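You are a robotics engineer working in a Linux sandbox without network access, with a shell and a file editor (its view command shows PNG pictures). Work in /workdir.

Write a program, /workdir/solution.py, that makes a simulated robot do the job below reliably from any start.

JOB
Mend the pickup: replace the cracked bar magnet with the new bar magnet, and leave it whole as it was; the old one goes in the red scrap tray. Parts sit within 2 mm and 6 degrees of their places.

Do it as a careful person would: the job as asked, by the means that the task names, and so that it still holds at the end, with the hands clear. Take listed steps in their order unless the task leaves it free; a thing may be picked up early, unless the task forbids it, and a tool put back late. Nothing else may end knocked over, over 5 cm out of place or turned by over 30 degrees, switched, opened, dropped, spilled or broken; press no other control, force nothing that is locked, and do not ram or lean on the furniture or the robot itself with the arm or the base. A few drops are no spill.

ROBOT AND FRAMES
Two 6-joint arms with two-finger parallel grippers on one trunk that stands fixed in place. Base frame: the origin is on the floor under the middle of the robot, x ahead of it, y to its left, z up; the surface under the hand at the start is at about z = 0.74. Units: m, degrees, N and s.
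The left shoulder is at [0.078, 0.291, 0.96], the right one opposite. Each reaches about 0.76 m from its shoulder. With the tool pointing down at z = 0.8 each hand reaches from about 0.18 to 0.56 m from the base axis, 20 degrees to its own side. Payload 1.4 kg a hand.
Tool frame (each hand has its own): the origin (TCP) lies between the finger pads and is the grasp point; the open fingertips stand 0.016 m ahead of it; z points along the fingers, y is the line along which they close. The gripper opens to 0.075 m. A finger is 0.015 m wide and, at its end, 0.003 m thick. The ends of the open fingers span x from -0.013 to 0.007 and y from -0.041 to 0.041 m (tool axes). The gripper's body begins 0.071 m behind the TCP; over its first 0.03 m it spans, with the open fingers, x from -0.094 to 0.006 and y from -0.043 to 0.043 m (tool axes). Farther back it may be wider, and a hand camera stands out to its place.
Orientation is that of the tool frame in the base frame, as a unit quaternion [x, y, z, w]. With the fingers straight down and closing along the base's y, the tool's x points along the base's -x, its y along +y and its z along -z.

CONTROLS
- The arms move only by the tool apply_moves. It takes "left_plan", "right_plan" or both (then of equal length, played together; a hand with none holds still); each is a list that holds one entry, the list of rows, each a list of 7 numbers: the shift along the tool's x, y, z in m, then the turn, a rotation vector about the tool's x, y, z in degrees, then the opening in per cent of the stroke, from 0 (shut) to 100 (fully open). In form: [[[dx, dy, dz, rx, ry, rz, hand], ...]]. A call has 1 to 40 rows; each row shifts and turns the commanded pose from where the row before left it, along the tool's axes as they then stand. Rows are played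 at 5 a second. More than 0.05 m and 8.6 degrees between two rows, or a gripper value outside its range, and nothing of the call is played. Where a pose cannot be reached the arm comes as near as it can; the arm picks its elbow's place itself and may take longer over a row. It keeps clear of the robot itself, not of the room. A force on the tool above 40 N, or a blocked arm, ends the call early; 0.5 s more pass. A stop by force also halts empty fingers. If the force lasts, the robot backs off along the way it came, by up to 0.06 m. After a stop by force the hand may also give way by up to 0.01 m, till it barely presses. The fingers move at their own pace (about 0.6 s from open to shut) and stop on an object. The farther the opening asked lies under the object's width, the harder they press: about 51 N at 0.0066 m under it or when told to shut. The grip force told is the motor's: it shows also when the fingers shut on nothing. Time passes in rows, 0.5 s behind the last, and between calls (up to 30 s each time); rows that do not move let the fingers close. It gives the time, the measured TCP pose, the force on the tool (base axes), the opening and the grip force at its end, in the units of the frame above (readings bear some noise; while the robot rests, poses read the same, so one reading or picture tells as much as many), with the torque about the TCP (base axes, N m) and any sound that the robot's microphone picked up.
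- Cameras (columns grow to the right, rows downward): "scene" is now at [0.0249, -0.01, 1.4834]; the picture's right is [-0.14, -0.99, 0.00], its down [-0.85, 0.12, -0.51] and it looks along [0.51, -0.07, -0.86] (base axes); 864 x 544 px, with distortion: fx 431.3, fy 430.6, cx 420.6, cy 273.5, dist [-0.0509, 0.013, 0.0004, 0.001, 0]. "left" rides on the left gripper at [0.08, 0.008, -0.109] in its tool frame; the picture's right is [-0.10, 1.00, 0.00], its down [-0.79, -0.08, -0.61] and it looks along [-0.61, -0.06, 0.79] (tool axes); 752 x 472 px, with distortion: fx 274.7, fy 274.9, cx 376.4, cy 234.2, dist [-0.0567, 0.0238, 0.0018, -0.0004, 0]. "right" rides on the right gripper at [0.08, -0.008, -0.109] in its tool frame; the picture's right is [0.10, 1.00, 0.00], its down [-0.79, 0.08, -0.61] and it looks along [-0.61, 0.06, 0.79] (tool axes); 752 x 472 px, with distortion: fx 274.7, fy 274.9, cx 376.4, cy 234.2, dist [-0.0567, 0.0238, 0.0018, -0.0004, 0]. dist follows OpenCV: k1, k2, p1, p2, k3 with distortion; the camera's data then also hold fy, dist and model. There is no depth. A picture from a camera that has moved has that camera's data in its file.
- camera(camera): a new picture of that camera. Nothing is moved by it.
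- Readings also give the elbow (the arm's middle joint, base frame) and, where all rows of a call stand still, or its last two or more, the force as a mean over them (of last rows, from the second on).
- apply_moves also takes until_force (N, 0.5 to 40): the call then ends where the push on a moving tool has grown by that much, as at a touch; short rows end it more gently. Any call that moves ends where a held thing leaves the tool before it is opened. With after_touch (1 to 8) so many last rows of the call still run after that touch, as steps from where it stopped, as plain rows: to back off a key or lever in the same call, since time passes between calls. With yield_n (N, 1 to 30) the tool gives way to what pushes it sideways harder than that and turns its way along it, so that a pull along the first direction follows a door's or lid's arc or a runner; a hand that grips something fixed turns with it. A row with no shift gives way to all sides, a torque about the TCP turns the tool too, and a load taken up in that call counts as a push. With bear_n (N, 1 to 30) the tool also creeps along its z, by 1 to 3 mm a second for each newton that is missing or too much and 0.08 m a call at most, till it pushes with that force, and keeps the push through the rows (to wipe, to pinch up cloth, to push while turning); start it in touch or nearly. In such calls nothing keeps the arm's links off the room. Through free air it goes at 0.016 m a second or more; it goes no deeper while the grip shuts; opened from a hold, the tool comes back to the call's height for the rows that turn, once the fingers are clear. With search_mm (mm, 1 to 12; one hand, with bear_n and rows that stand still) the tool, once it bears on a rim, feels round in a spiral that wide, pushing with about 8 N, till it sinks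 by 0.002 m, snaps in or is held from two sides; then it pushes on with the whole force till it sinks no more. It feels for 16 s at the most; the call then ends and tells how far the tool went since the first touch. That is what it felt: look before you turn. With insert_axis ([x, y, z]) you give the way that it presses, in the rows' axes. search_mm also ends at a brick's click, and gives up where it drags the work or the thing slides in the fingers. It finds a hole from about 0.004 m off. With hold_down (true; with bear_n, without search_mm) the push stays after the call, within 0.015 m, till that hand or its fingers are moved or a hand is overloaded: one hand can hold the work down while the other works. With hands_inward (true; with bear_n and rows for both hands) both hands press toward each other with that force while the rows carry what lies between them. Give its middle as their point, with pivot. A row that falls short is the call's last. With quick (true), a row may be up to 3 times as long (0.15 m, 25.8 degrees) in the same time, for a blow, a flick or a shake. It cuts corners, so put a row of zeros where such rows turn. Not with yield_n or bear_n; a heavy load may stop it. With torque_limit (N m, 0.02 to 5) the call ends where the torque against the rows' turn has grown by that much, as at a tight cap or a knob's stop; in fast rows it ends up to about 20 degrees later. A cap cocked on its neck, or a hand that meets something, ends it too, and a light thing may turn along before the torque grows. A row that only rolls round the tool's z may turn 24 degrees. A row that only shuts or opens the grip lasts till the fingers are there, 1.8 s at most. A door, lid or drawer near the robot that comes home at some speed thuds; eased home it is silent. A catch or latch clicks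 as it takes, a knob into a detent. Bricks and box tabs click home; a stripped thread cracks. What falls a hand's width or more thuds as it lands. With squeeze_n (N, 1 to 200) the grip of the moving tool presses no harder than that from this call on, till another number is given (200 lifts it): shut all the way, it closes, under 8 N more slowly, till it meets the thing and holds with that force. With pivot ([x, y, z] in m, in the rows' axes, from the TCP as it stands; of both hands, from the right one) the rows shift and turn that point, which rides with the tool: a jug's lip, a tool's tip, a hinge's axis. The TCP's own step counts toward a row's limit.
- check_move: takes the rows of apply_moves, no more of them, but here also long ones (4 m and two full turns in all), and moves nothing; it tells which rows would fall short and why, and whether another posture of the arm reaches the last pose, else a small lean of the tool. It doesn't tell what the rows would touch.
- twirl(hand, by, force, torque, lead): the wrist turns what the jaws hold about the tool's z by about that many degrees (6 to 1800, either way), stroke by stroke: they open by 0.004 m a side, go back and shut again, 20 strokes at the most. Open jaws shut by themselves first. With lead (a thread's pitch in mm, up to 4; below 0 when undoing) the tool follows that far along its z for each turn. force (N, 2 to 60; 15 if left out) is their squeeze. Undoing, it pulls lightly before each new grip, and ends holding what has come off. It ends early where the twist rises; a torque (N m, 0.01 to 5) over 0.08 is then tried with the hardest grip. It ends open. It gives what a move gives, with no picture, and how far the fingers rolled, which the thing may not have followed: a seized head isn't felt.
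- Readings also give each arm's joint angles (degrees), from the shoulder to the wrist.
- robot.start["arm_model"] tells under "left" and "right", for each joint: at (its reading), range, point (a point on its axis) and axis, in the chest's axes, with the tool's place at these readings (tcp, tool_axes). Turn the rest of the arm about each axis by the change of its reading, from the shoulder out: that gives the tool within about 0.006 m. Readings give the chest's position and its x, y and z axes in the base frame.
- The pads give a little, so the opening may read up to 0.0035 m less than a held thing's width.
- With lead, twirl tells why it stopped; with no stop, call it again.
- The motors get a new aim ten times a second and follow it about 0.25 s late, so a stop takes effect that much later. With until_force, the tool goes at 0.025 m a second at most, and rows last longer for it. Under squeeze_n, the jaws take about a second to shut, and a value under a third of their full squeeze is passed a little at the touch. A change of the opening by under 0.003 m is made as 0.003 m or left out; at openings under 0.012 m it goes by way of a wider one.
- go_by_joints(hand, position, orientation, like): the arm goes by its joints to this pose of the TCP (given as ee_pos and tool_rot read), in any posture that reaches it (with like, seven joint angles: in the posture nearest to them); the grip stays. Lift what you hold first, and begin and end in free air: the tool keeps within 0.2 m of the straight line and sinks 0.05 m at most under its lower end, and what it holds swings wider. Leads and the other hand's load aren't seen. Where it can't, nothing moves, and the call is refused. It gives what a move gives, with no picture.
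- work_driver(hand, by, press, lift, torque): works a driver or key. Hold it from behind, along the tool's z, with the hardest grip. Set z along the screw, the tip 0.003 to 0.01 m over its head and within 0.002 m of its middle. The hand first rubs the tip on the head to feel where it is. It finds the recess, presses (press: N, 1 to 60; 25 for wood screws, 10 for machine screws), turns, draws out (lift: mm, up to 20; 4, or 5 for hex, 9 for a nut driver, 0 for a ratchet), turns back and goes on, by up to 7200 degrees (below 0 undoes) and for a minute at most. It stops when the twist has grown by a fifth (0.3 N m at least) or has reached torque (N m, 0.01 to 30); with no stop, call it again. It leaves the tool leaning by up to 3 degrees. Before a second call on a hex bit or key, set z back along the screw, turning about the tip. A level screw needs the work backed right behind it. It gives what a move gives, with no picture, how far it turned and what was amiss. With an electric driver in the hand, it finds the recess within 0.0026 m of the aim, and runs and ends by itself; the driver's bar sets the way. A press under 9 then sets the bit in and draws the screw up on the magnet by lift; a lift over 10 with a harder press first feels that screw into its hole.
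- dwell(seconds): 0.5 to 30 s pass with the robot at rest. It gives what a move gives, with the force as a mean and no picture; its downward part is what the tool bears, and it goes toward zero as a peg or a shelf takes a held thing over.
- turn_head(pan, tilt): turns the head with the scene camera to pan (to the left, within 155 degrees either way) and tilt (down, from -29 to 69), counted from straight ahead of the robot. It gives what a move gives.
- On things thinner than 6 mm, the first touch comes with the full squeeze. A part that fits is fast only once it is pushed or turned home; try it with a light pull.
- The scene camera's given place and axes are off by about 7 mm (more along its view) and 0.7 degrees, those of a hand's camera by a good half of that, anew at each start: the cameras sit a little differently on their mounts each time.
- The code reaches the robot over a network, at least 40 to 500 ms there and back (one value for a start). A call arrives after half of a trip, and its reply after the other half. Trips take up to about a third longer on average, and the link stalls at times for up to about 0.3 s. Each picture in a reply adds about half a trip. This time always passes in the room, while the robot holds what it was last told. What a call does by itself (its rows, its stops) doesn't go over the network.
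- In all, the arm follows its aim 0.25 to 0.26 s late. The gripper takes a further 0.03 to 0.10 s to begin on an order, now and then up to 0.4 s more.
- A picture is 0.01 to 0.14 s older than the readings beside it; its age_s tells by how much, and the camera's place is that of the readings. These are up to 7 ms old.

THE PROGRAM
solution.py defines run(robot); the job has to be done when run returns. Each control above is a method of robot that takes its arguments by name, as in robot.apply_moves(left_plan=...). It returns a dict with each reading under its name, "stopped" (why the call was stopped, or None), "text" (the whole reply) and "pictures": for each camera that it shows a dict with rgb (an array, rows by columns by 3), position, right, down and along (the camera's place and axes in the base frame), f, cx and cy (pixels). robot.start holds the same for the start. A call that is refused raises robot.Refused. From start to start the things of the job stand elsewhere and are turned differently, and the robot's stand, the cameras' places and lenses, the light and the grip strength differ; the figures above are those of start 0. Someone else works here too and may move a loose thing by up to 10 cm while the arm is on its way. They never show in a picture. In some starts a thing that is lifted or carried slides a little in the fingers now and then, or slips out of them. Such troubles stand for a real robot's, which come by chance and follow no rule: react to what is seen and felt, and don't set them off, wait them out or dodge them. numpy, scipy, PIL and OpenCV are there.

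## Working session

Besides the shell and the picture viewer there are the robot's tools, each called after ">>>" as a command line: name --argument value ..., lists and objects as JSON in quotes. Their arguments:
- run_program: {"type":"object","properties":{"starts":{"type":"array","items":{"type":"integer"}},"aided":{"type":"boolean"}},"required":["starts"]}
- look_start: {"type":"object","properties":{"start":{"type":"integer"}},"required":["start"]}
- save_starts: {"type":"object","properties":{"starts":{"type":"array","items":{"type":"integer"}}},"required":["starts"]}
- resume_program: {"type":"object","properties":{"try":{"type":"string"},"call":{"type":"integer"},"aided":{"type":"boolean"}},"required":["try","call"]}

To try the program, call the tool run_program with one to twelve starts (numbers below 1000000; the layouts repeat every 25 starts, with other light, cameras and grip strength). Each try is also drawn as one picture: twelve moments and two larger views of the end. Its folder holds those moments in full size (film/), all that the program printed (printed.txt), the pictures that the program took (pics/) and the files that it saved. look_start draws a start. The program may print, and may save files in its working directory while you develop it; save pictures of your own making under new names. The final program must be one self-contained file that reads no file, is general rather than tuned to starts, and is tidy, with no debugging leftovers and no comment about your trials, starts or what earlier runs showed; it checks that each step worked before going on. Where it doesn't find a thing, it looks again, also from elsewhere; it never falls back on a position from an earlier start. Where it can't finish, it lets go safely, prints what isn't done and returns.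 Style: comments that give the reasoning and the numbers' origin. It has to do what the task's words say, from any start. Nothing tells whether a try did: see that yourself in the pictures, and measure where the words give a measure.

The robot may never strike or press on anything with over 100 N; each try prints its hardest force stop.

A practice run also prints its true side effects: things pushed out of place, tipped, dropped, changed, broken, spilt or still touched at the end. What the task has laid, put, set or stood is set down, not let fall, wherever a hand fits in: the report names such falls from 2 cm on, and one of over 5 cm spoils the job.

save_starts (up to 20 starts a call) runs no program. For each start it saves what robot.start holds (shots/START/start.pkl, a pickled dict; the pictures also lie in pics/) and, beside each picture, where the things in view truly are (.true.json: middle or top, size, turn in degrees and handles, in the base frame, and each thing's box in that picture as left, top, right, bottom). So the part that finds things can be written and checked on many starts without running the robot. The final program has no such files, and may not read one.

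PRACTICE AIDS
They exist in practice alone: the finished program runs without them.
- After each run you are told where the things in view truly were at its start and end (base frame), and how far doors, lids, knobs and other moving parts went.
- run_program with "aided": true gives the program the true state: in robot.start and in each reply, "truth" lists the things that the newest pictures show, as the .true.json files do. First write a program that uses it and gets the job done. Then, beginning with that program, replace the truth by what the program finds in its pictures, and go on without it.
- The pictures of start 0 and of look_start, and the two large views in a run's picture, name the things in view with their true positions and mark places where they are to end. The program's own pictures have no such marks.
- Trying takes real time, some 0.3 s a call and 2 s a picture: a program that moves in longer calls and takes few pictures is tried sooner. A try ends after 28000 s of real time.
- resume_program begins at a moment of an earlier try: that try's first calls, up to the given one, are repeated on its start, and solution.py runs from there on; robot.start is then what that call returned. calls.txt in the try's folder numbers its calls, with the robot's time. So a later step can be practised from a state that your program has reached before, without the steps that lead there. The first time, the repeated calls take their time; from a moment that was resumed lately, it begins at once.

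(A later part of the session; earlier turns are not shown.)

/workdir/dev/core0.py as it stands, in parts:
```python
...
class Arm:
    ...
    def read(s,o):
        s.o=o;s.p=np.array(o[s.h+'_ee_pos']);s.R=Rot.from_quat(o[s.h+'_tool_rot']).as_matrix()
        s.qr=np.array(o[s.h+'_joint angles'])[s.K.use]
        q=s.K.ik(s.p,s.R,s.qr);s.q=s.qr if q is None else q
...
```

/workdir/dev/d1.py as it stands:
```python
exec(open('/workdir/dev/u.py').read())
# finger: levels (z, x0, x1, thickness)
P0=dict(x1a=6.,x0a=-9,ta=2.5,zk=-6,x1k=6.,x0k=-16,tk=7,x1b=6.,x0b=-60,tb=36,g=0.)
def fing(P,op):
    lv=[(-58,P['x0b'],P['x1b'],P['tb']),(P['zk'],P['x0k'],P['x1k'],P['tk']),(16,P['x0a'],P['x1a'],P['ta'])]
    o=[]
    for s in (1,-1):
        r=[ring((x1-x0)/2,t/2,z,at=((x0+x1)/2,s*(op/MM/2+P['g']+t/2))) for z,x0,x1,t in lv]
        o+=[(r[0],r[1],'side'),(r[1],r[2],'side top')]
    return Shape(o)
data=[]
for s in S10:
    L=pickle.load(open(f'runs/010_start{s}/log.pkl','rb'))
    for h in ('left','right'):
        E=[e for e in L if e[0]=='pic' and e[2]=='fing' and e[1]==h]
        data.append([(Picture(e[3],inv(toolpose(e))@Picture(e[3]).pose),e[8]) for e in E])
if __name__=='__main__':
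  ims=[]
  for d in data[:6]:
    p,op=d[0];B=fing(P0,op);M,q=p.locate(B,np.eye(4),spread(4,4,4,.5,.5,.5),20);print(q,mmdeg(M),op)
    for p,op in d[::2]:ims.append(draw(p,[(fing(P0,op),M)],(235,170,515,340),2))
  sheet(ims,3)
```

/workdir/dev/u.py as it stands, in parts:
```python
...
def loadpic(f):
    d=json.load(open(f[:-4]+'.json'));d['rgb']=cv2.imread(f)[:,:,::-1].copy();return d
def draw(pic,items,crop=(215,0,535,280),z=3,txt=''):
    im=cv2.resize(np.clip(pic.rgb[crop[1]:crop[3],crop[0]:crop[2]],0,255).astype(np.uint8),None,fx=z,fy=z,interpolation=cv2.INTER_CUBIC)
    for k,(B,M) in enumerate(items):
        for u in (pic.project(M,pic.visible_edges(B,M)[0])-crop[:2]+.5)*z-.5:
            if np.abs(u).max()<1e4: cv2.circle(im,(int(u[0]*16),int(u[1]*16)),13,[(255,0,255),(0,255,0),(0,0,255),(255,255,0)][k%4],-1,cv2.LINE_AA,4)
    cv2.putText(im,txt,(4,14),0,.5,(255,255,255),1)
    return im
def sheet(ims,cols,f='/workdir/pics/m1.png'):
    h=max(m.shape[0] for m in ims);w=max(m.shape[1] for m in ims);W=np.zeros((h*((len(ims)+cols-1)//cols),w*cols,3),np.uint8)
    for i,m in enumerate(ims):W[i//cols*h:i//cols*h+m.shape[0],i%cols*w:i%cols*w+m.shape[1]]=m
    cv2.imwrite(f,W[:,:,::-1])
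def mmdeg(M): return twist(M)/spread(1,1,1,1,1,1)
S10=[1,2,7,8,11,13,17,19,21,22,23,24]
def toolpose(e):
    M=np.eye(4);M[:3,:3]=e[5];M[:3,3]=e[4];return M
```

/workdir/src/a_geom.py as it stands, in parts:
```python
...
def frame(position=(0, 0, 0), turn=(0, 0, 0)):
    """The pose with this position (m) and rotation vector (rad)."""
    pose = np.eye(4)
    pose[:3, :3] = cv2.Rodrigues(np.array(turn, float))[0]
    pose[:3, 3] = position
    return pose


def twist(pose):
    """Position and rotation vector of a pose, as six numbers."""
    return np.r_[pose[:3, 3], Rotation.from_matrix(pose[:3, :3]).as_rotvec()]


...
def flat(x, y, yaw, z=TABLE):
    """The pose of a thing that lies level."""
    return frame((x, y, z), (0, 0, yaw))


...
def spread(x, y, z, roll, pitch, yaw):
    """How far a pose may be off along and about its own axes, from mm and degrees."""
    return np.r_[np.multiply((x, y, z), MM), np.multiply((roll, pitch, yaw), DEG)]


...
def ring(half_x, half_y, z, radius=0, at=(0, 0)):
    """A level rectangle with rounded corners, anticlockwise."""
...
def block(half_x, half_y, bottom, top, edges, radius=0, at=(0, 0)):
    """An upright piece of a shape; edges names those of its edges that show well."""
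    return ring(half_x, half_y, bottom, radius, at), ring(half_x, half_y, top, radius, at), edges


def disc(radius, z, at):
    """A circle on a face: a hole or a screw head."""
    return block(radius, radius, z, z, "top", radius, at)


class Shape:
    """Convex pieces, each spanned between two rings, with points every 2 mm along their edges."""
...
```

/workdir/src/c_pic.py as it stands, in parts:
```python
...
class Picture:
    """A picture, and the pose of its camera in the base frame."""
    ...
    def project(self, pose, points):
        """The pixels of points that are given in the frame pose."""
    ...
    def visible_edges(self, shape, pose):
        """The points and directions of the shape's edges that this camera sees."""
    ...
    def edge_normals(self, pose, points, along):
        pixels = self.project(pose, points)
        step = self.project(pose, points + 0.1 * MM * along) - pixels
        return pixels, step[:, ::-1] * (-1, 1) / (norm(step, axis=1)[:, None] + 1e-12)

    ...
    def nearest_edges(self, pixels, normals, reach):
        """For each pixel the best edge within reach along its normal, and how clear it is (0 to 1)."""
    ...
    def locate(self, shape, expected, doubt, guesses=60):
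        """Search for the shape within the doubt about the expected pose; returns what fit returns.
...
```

View /workdir/pics/m1.png

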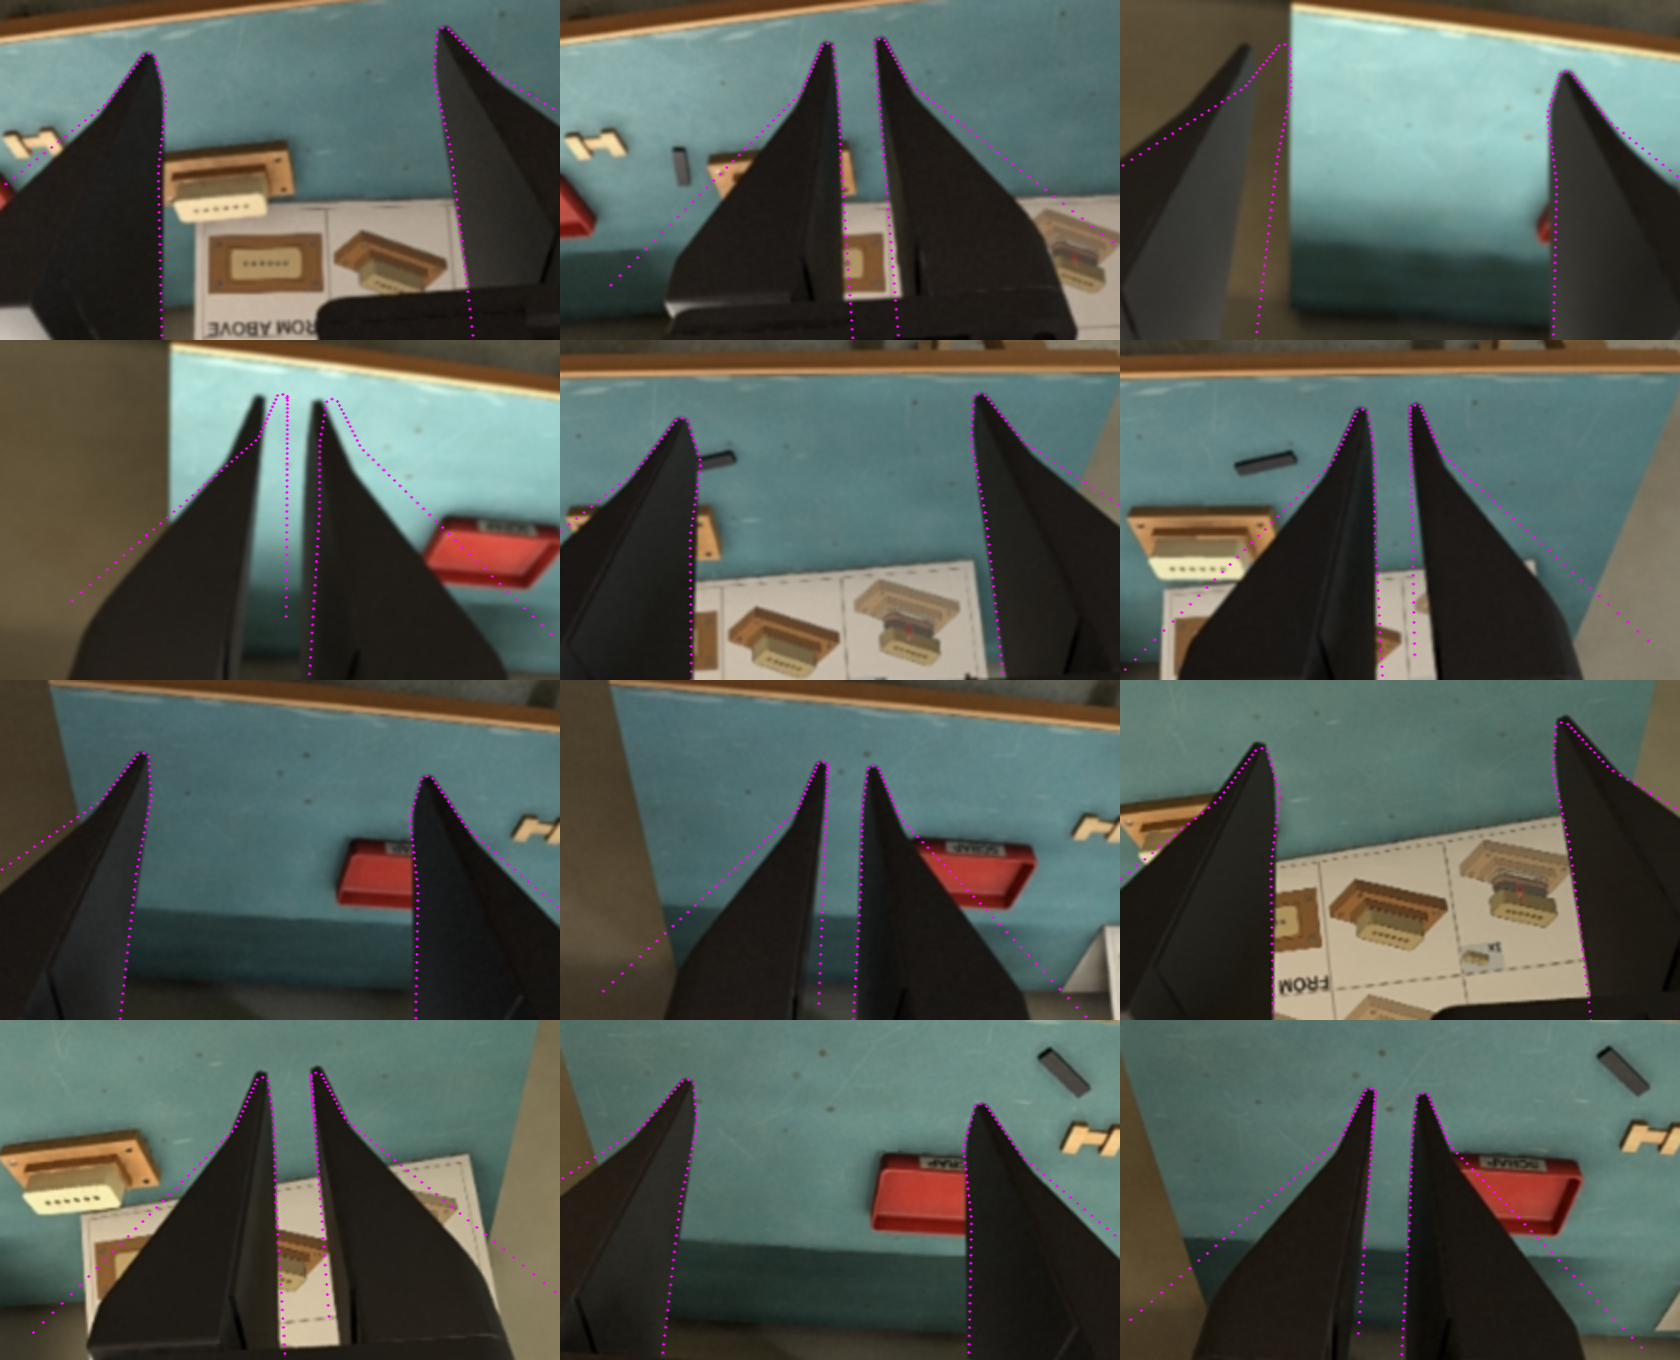

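```bash
cd /workdir; cat >> dev/u.py <<'E'
def calibrate(D,keys,groups,reaches,lam=.1,verbose=True):
    """groups: list of dict(pose, expected, doubt, views=[(pic, make(D)->Shape, cachekey)])"""
    x0=np.array([D[k] for k in keys],float);x=x0.copy();nx=len(x);lam=np.array([lam.get(k,.1) if isinstance(lam,dict) else lam for k in keys])
    for r in reaches:
        D={**D,**dict(zip(keys,x))};cache={};H=np.zeros((nx+6*len(groups),)*2);g=np.zeros(len(H));E=[]
        for j,G in enumerate(groups):
            M=G['pose'];s=slice(nx+6*j,nx+6*j+6)
            for p,mk,ck in G['views']:
                if ck not in cache:
                    B=mk(D);dP=[]
                    for k in keys:
                        for h in(-.003,.003):
                            B2=mk({**D,k:D[k]+h})
                            if len(B2.points)==len(B.points):dP.append((B2.points-B.points)/h);break
                        else: dP.append(0*B.points)
                    cache[ck]=B,np.array(dP),{tuple(q):i for i,q in enumerate(B.points)}
                B,dP,ix=cache[ck];P,A=p.visible_edges(B,M)
                if len(P)<15:continue
                i=[ix[tuple(q)] for q in P];u,n=p.edge_normals(M,P,A);q,w=p.nearest_edges(u,n,r);f=lambda M,X:((p.project(M,X)-q)*n).sum(1);e=f(M,P)
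                J=np.array([(f(M,P+.01*dP[a][i])-e)/.01 for a in range(nx)]+[(f(M@frame(d[:3],d[3:]),P)-e)/1e-5 for d in np.eye(6)*1e-5]).T
                W=w/(1+(e/(.3*r))**2);id_=np.r_[np.arange(nx),np.arange(s.start,s.stop)]
                H[np.ix_(id_,id_)]+=J.T@(J*W[:,None]);g[id_]+=J.T@(W*e);E+=list(e[w>.5])
            H[s,s]+=np.diag(G['doubt']**-2);g[s]+=twist(inv(G['expected'])@M)*G['doubt']**-2
        H[:nx,:nx]+=np.diag(lam);g[:nx]+=lam*(x-x0);d=-np.linalg.solve(H,g);x=x+d[:nx]
        for j,G in enumerate(groups):G['pose']=G['pose']@frame(d[nx+6*j:][:3],d[nx+6*j+3:][:3])
    if verbose:print({k:round(float(v),2) for k,v in zip(keys,x)},round(float(np.median(np.abs(E))),3))
    return {**D,**dict(zip(keys,x))}
E
cat > dev/d2.py <<'E'
__name__='x';exec(open('/workdir/dev/d1.py').read())
def fing(P,op):
    lv=[(-40,P['x0b'],P['x1b'],P['tb']),(P['zk'],P['x0k'],P['x1k'],P['tk']),(16,P['x0a'],P['x1a'],P['ta'])]
    o=[]
    for s in (1,-1):
        r=[ring((x1-x0)/2,t/2,z,at=((x0+x1)/2,s*(op/MM/2+P['g']+t/2))) for z,x0,x1,t in lv]
        o+=[(r[0],r[1],'side'),(r[1],r[2],'side top')]
    return Shape(o)
D={**P0,'x0b':-43,'tb':21}
for rnd in range(3):
    groups=[]
    for d in data:
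        p,op=d[0];M,q=p.locate(fing(D,op),np.eye(4),spread(4,4,4,.5,.5,.5),15)
        if rnd==0 and abs(mmdeg(M)[:3]).max()>8:continue
        groups.append(dict(q=q,pose=M,expected=np.eye(4),doubt=spread(4,4,4,.4,.4,.4)/2,views=[(p,lambda D,op=round(op,4):fing(D,op),round(op,4)) for p,op in d]))
    D=calibrate(D,list(P0),groups,(4,3,2,1.5),lam=.01)
    print(np.array([G['q'] for G in groups]))
X=np.array([mmdeg(G['pose']) for G in groups]);print(X.mean(0),X.std(0),X[::2].mean(0),X[1::2].mean(0))
dev=[]
for G,d in zip(groups,data):
    for p,op in d:dev.append(mmdeg(inv(G['pose'])@p.locate(fing(D,op),np.eye(4),spread(4,4,4,.4,.4,.4),15)[0]))
dev=np.array(dev).reshape(-1,3,6);print(dev.std(0),np.abs(dev).max(0))
sheet([draw(p,[(fing(D,op),G['pose'])],(235,170,515,340),2) for G,d in list(zip(groups,data))[:3] for p,op in d],3)
E
time python dev/d2.py
```

```text
{'x1a': 6.76, 'x0a': -6.27, 'ta': 2.53, 'zk': -12.15, 'x1k': 7.41, 'x0k': -26.21, 'tk': 7.18, 'x1b': 7.55, 'x0b': -43.84, 'tb': 18.65, 'g': 0.33} 0.214
[  0.47   0.34   0.52   0.45   0.51   0.46   0.48   0.45   0.49   0.48   0.52   0.45   0.49   0.46   0.54   0.51   0.51   0.43   0.49   0.51   0.48   0.51]
{'x1a': 5.98, 'x0a': -7.2, 'ta': 2.51, 'zk': -12.24, 'x1k': 6.65, 'x0k': -27.02, 'tk': 7.2, 'x1b': 6.79, 'x0b': -44.28, 'tb': 18.68, 'g': 0.33} 0.213
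[  0.92   0.65   0.87   0.82   0.90   0.86   0.91   0.74   0.89   0.77   0.86   0.79   0.88   0.79   0.89   0.80   0.87   0.78   0.85   0.84   0.92   0.76   0.81   0.80]
{'x1a': 5.68, 'x0a': -7.53, 'ta': 2.53, 'zk': -12.12, 'x1k': 6.27, 'x0k': -27.3, 'tk': 7.23, 'x1b': 6.39, 'x0b': -44.64, 'tb': 18.78, 'g': 0.31} 0.213
[  0.92   0.44   0.86   0.82   0.90   0.85   0.91   0.74   0.89   0.77   0.85   0.78   0.88   0.78   0.89   0.80   0.87   0.77   0.86   0.84   0.92   0.76   0.81   0.80]
[ -0.00   0.38   0.44   0.08   0.00  -0.04] [  3.79   2.31   3.41   0.17   0.10   0.21] [  1.01  -0.42  -0.88   0.10  -0.02   0.00] [ -1.01   1.19   1.76   0.06   0.02  -0.07]
[[  0.05   0.13   0.28   0.11   0.05   0.17]
 [  1.63   1.11   2.95   0.09   0.04   0.17]
 [  1.52   1.09   2.88   0.07   0.05   0.27]] [[  0.12   0.30   0.90   0.27   0.18   0.36]
 [  8.14   5.55  14.81   0.34   0.15   0.35]
 [  7.01   5.44  13.42   0.15   0.11   0.57]]
real	0m14.006s
user	0m12.143s
sys	0m2.056s
```

View /workdir/pics/m1.png

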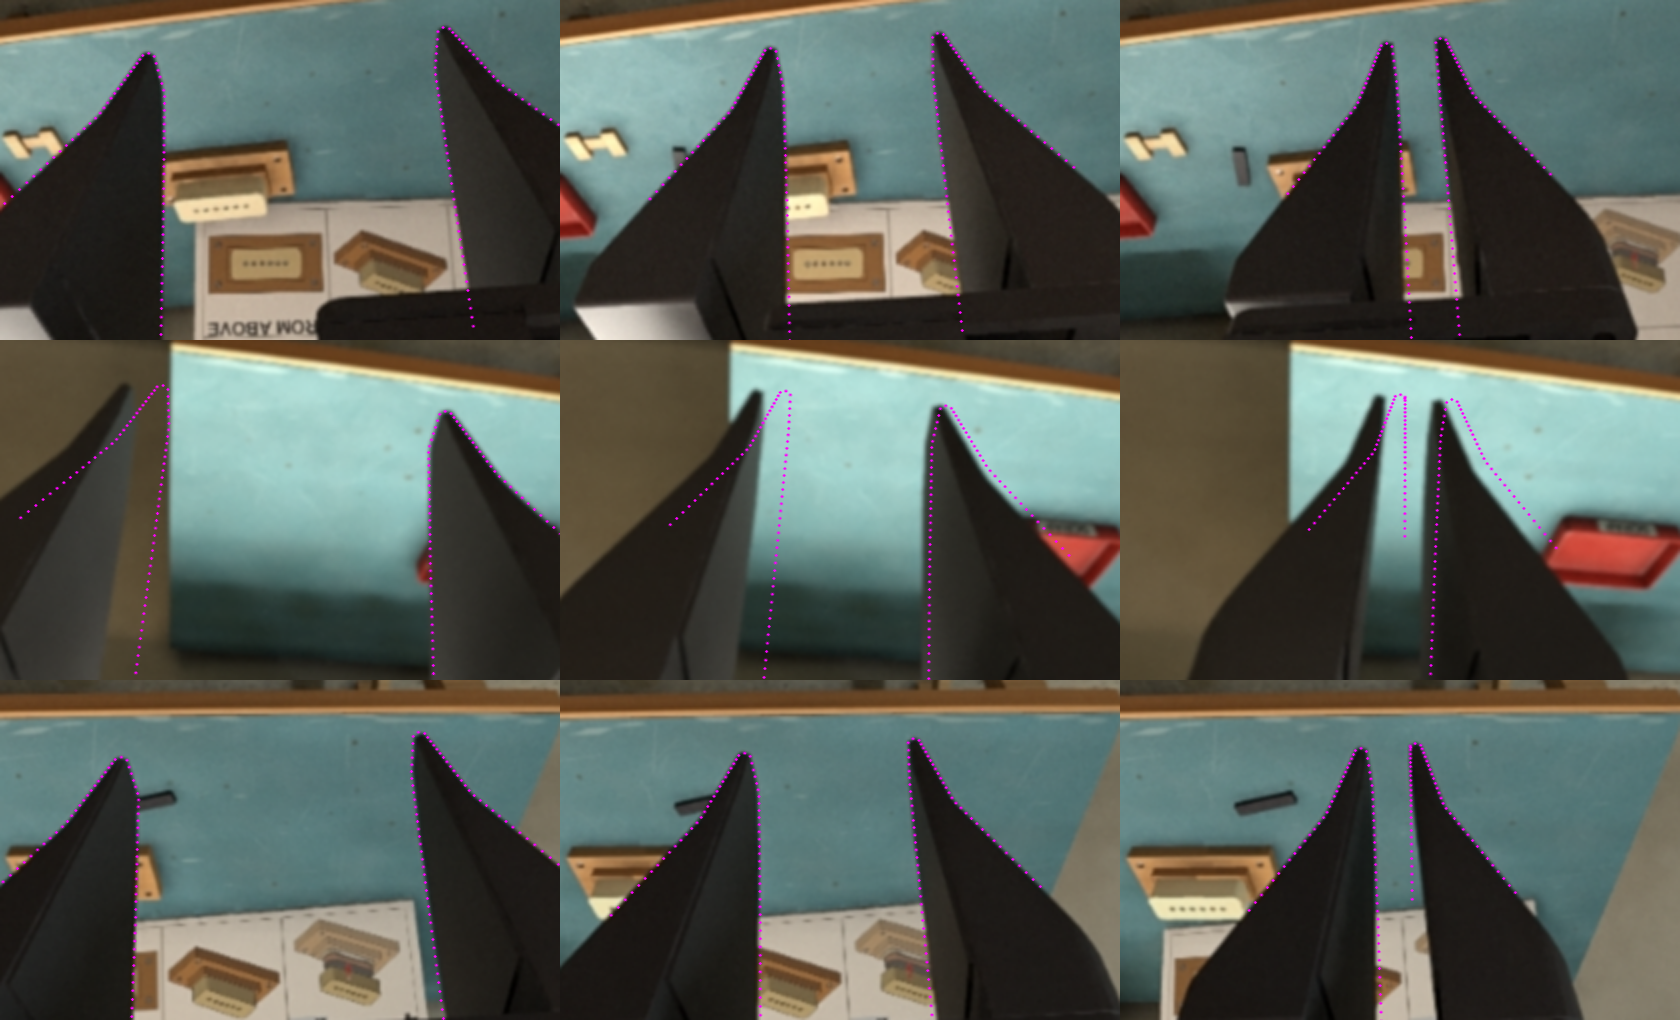

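```bash
cd /workdir; cat > src/b_shapes.py <<'E'
# All sizes were measured in hand-camera pictures. A thing's frame lies in the middle of its
# underside, with x along its length.
ENDS = (1, -1)
BOARD = [block(70, 34.8, 0, 14.8, "top foot side"), block(47, 20.8, 16, 27.4, "top foot"),
         *(disc(3.9, 15.9, (59.2 * i, 24 * j)) for i in ENDS for j in ENDS)]
BASEPLATE = [block(40.7, 14.9, 28, 29.3, "top", 5.7),
             *(block(4.9, 11.9, 29.5, 36, "top foot side", at=(33.7 * i, 0)) for i in ENDS),  # spacers
             *(block(1.9, 1.9, 36, 43, "side", 1.9, (34.6 * i, 0)) for i in ENDS),  # pins
             *(block(4.9, 1.75, 29.5, 32.8, "top", at=(23.9 * i, 8.65 * j)) for i in ENDS for j in ENDS)]
PICKUP = Shape(BOARD + BASEPLATE)
MAGNET = Shape([block(28, 6, 0, 6, "top foot side")])
BOBBIN = Shape([block(40.2, 14.5, 0, 10.6, "top foot", 12.2), *(disc(2.6, 10.6, (34.6 * i, 0)) for i in ENDS)])
COVER = Shape([block(43.6, 18, 0, 22, "top foot side", 6.3),
               *(disc(3.1, 22, (9.86 * (k - 2.5), 0)) for k in range(6))])
TRAY = Shape([block(65, 45, 0, 24, "top foot side", 6)])
REST = Shape([block(25, 16, 0, 8, "top")])


def fingers(opening):
    """Both fingers in the tool frame, from their sections (z, x from, x to, thickness)."""
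    pieces = []
    for side in ENDS:
        root, bend, tip = (ring((x1 - x0) / 2, t / 2, z, at=((x0 + x1) / 2, side * (opening / MM + t + 0.6) / 2))
                           for z, x0, x1, t in [(-40, -44, 7.1, 18.8), (-12, -26.6, 7, 7.2), (16, -6.8, 6.4, 2.5)])
        pieces += [(root, bend, "side"), (bend, tip, "side top")]
    return Shape(pieces)


E
cat > dev/d3.py <<'E'
exec(open('/workdir/dev/u.py').read())
def shifted(B,dz): return [(a+[0,0,dz*MM],b+[0,0,dz*MM],e) for a,b,e in B.pieces]
WHOLE=Shape(BOARD+shifted(COVER,28))
ims=[]
for s in S10:
    L=pickle.load(open(f'runs/010_start{s}/log.pkl','rb'));st=pickle.load(open(f'shots/{s}/start.pkl','rb'))
    P=[e for e in L if e[0]=='pic'];t={t['name']:t for t in P[0][9]}['pickup cover']
    F=flat(*t['centre'][:2],t['yaw']*DEG)
    d=loadpic(f'runs/010_start{s}/pics/000_left.png');T0=frame(st['left_ee_pos'],Rotation.from_quat(st['left_tool_rot']).as_rotvec())
    cam=inv(T0)@Picture(d).pose;X,q=Picture(d,cam).locate(fingers(.075),np.eye(4),spread(4,4,4,.4,.4,.4),45);cam=inv(X)@cam
    print(s,'fing %.2f'%q,mmdeg(X)[:3])
    cv=[e for e in P if e[2]=='cover'];fi=[e for e in P if e[2]=='fing' and e[1]=='left']
    for d,Tt,op in [(d,T0,.075)]+[(e[3],toolpose(e),e[8]) for e in fi[:1]+cv]:
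        p=Picture(d,Tt@cam);p.in_front=[(fingers(op),Tt,.001)];t0=time.time()
        dist=norm(Tt[:3,3]-F[:3,3]);k=8+dist*50
        M,q=p.locate(WHOLE,F,spread(k,k,k,3.5,3.5,3.5),120);Tr=F@inv(M)@Tt
        print('   q %.2f n %d'%(q,len(p.visible_edges(WHOLE,M)[0])),'tool-frame err',mmdeg(inv(Tt)@Tr),'base',mmdeg(Tr@inv(Tt))[3:],'%.1fs'%(time.time()-t0))
E
python dev/d3.py
```

```text
1 fing 0.91 [  5.02   4.04   3.21]
   q 0.84 n 666 tool-frame err [ -1.47   0.88  -3.68  -1.18   1.63   1.11] base [  1.19   1.63  -1.11] 0.2s
   q 0.81 n 640 tool-frame err [ -2.47  -9.40 -10.89  -1.36   2.64   0.55] base [  1.43   2.64  -0.29] 0.2s
   q 0.79 n 481 tool-frame err [ -1.69   0.27   1.15   1.57   1.16   0.80] base [  1.17   1.16  -1.32] 0.2s
   q 0.79 n 482 tool-frame err [ -1.25  -0.27   1.05   1.58   1.25   0.75] base [  1.26   1.17  -1.30] 0.2s
2 fing 0.84 [  0.54  -2.11  -2.87]
   q 0.85 n 695 tool-frame err [ -6.61   9.16  -4.03  -1.90   3.10  -4.62] base [  1.88   3.19   4.57] 0.2s
   q 0.82 n 141 tool-frame err [ -1.97  -0.17  -3.15   0.02   4.04  -4.54] base [ -0.84   4.01   4.49] 0.2s
   q 0.79 n 544 tool-frame err [  5.08  -1.61  -3.42   2.11   2.08  -5.54] base [  2.12   4.00   4.36] 0.3s
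   q 0.73 n 538 tool-frame err [  6.88  -4.44  -1.28   2.66   2.50  -5.65] base [  2.51   4.59   4.23] 0.3s
7 fing 0.88 [  3.28   2.70  -2.06]
   q 0.88 n 664 tool-frame err [ -0.20   1.14  -2.27   1.19   0.93   3.02] base [ -1.17   0.88  -3.04] 0.2s
   q 0.89 n 215 tool-frame err [ -1.31  -3.36 -10.42   0.76   0.23   3.07] base [ -0.20   0.25  -3.15] 0.2s
   q 0.81 n 481 tool-frame err [ -2.08   1.98  -0.25   0.36  -0.95   3.47] base [ -0.96  -0.96  -3.36] 0.3s
   q 0.79 n 504 tool-frame err [  0.42   3.05  -1.08   0.30  -0.86   3.14] base [ -0.90  -0.87  -3.02] 0.3s
8 fing 0.90 [ -0.92  -0.93  -3.07]
   q 0.84 n 649 tool-frame err [  3.09 -11.01  -2.45   3.04  -3.14  -2.43] base [ -3.04  -3.16   2.40] 0.2s
   q 0.88 n 625 tool-frame err [ -6.80   3.32  -9.47   0.45  -4.03  -1.57] base [ -0.71  -4.04   1.45] 0.3s
   q 0.80 n 476 tool-frame err [ -6.31  -4.26  -2.28  -3.71  -2.54  -0.32] base [ -2.53  -3.33   1.70] 0.3s
   q 0.80 n 464 tool-frame err [ -4.56  -4.00  -1.46  -3.59  -2.56  -0.57] base [ -2.56  -3.12   1.87] 0.3s
11 fing 0.89 [ -0.46  -0.27   1.60]
   q 0.84 n 549 tool-frame err [ -0.44  -3.69  -3.37   0.41  -1.63  -1.38] base [ -0.42  -1.64   1.37] 0.2s
   q 0.82 n 416 tool-frame err [  0.78   0.68  -4.54   0.51  -2.08  -1.03] base [ -0.69  -2.08   0.92] 0.2s
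   q 0.86 n 495 tool-frame err [ -1.69  -0.98  -2.48  -1.63  -0.41  -0.26] base [ -0.41  -1.42   0.85] 0.3s
   q 0.80 n 499 tool-frame err [  0.11  -0.49  -2.71  -1.62  -0.40  -0.58] base [ -0.40  -1.28   1.15] 0.3s
13 fing 0.84 [  0.23  -2.24   0.12]
   q 0.78 n 679 tool-frame err [ -8.48   1.52  -7.57  -3.60   4.26   3.24] base [  3.68   4.31  -3.08] 0.2s
   q 0.68 n 492 tool-frame err [ -1.24   1.28 -12.82  -1.60   5.23   3.37] base [  2.16   5.24  -3.04] 0.2s
   q 0.70 n 589 tool-frame err [ -0.42   0.45   3.75   2.49   3.60   2.34] base [  3.60   1.44  -3.10] 0.3s
   q 0.67 n 528 tool-frame err [  0.94   0.46   1.95   2.64   3.66   2.19] base [  3.63   1.64  -3.06] 0.3s
17 fing 0.85 [  0.88  -0.29  -2.86]
   q 0.81 n 546 tool-frame err [ -1.29  -1.39  -5.13   0.25   1.53   0.80] base [ -0.24   1.53  -0.79] 0.2s
   q 0.78 n 428 tool-frame err [ -1.92  -6.81  -7.85   0.39   1.56   0.68] base [ -0.26   1.56  -0.73] 0.2s
   q 0.78 n 493 tool-frame err [ -0.59   0.73   0.21   1.04  -0.14   0.95] base [ -0.17   0.62  -1.26] 0.2s
   q 0.80 n 511 tool-frame err [ -0.23   0.23   0.05   0.87  -0.08   0.91] base [ -0.08   0.46  -1.17] 0.3s
19 fing 0.87 [  3.45  -3.44   2.01]
   q 0.84 n 672 tool-frame err [ -2.60  -1.88  -4.57  -0.38   0.62   0.21] base [  0.39   0.62  -0.22] 0.2s
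   q 0.83 n 493 tool-frame err [ -5.77   0.41 -13.34  -0.20   1.03   0.53] base [  0.28   1.03  -0.48] 0.2s
   q 0.79 n 473 tool-frame err [ -1.03  -0.93  -0.13  -0.46   0.35   0.76] base [  0.36  -0.72  -0.52] 0.2s
   q 0.79 n 492 tool-frame err [ -1.21  -0.53   0.21  -0.39   0.31   0.72] base [  0.31  -0.63  -0.51] 0.3s
21 fing 0.87 [ -3.87  -3.60  -1.10]
   q 0.83 n 639 tool-frame err [ -1.46  -2.23  -5.74  -1.97   1.27  -0.55] base [  1.97   1.26   0.58] 0.2s
   q 0.89 n 101 tool-frame err [  5.56   8.34 -10.03   0.03   1.58   0.13] base [ -0.01   1.58  -0.13] 0.2s
   q 0.79 n 532 tool-frame err [  0.78  -1.61   1.10   0.93   1.66  -0.05] base [  1.67   0.87  -0.29] 0.3s
   q 0.74 n 554 tool-frame err [  3.80  -0.50   0.54   1.02   1.87  -0.22] base [  1.87   1.02  -0.20] 0.3s
22 fing 0.89 [ -8.13   1.96   2.78]
   q 0.83 n 726 tool-frame err [  1.16  -7.50  -7.27   1.42  -1.78   0.10] base [ -1.43  -1.77  -0.08] 0.3s
   q 0.85 n 344 tool-frame err [-12.66   1.61 -18.87  -0.19  -0.73   0.64] base [  0.30  -0.72  -0.60] 0.2s
   q 0.78 n 456 tool-frame err [-19.03  10.77 -18.38  -5.79  -2.35   2.94] base [ -2.42  -6.45  -0.54] 0.3s
   q 0.72 n 552 tool-frame err [  0.40 -11.97   2.92  -1.44  -0.61   1.52] base [ -0.58  -1.91  -0.88] 0.3s
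23 fing 0.92 [ -0.69   0.06  -0.08]
   q 0.85 n 530 tool-frame err [ -3.80   4.48  -3.80  -4.56   3.54  -2.91] base [  4.54   3.60   2.87] 0.2s
   q 0.91 n 84 tool-frame err [  2.06   8.74   4.68   0.02   3.74  -1.43] base [ -0.26   3.73   1.43] 0.2s
   q 0.23 n 589 tool-frame err [ 34.97 -25.05   2.93   5.37  -0.70  -7.93] base [ -0.78   7.97   5.31] 0.3s
   q 0.79 n 508 tool-frame err [ 13.70  -5.58   0.02   2.94   4.13  -3.96] base [  4.21   4.17   2.51] 0.3s
24 fing 0.86 [  5.95  -0.88  -8.63]
   q 0.83 n 702 tool-frame err [ -2.40   2.12  -0.69  -1.49  -0.54   2.06] base [  1.50  -0.55  -2.05] 0.3s
   q 0.71 n 487 tool-frame err [ -8.33   6.52  -1.86  -0.26   1.79   2.36] base [  0.67   1.81  -2.27] 0.3s
   q 0.75 n 490 tool-frame err [ -0.26   1.04  -0.90  -1.54   0.93   2.37] base [  2.29  -0.99  -1.61] 0.2s
   q 0.73 n 517 tool-frame err [ -0.33   1.07  -1.07  -1.38   0.88   2.37] base [  2.14  -0.90  -1.71] 0.2s
```

```bash
cd /workdir; cat > dev/d4.py <<'E'
exec(open('/workdir/dev/u.py').read())
def shifted(B,dz): return [(a+[0,0,dz*MM],b+[0,0,dz*MM],e) for a,b,e in B.pieces]
WHOLE=Shape(BOARD+shifted(COVER,28))
ims=[]
for s in (22,23,13):
    L=pickle.load(open(f'runs/010_start{s}/log.pkl','rb'));st=pickle.load(open(f'shots/{s}/start.pkl','rb'))
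    P=[e for e in L if e[0]=='pic'];t={t['name']:t for t in P[0][9]}['pickup cover']
    F=flat(*t['centre'][:2],t['yaw']*DEG)
    d=loadpic(f'runs/010_start{s}/pics/000_left.png');T0=frame(st['left_ee_pos'],Rotation.from_quat(st['left_tool_rot']).as_rotvec())
    cam=inv(T0)@Picture(d).pose;X,q=Picture(d,cam).locate(fingers(.075),np.eye(4),spread(4,4,4,.4,.4,.4),45);cam=inv(X)@cam
    cv=[e for e in P if e[2] in('cover','fine')]
    for e in cv[:3]:
        d,Tt,op=e[3],toolpose(e),e[8]
        p=Picture(d,Tt@cam);p.in_front=[(fingers(op),Tt,.001)]
        M,q=p.locate(WHOLE,F,spread(10,10,10,3.5,3.5,3.5),240);Tr=F@inv(M)@Tt
        print(s,'   q %.2f n %d'%(q,len(p.visible_edges(WHOLE,M)[0])),'base err',1000*(Tr-Tt)[:3,3],mmdeg(Tr@inv(Tt))[3:],e[4]*1000,d['age_s'])
        ims.append(draw(p,[(WHOLE,M)],(235,0,515,260),2))
sheet(ims,3)
E
python dev/d4.py
```

```text
22    q 0.78 n 456 base err [ 11.02 -10.95  23.96] [ -2.43  -6.45  -0.55] [543.60  76.90 840.70] 0.05
22    q 0.72 n 552 base err [-11.94  -0.83  -2.97] [ -0.61  -1.92  -0.88] [545.50  79.60 816.30] 0.05
22    q 0.73 n 523 base err [ -4.77  -3.89   2.28] [ -0.85  -2.85  -0.67] [544.30  81.10 814.90] 0.056
23    q 0.17 n 611 base err [ 17.26  27.09   2.57] [ -0.98  -3.79   1.93] [548.00  81.20 840.20] 0.081
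23    q 0.80 n 508 base err [ -5.65  12.73  -4.85] [  4.29   4.18   2.51] [540.00  80.30 815.30] 0.082
23    q 0.79 n 522 base err [ -7.73  10.82  -8.68] [  4.02   4.77   2.35] [546.10  81.90 818.20] 0.09
13    q 0.70 n 589 base err [  0.47  -1.79  -3.32] [  3.60   1.44  -3.10] [546.70 179.90 839.00] 0.124
13    q 0.67 n 528 base err [  0.44   0.14  -2.18] [  3.63   1.64  -3.06] [543.30 178.90 818.10] 0.12
13    q 0.69 n 576 base err [  0.51   0.39  -2.84] [  3.66   1.70  -3.05] [545.20 180.00 818.20] 0.118
```

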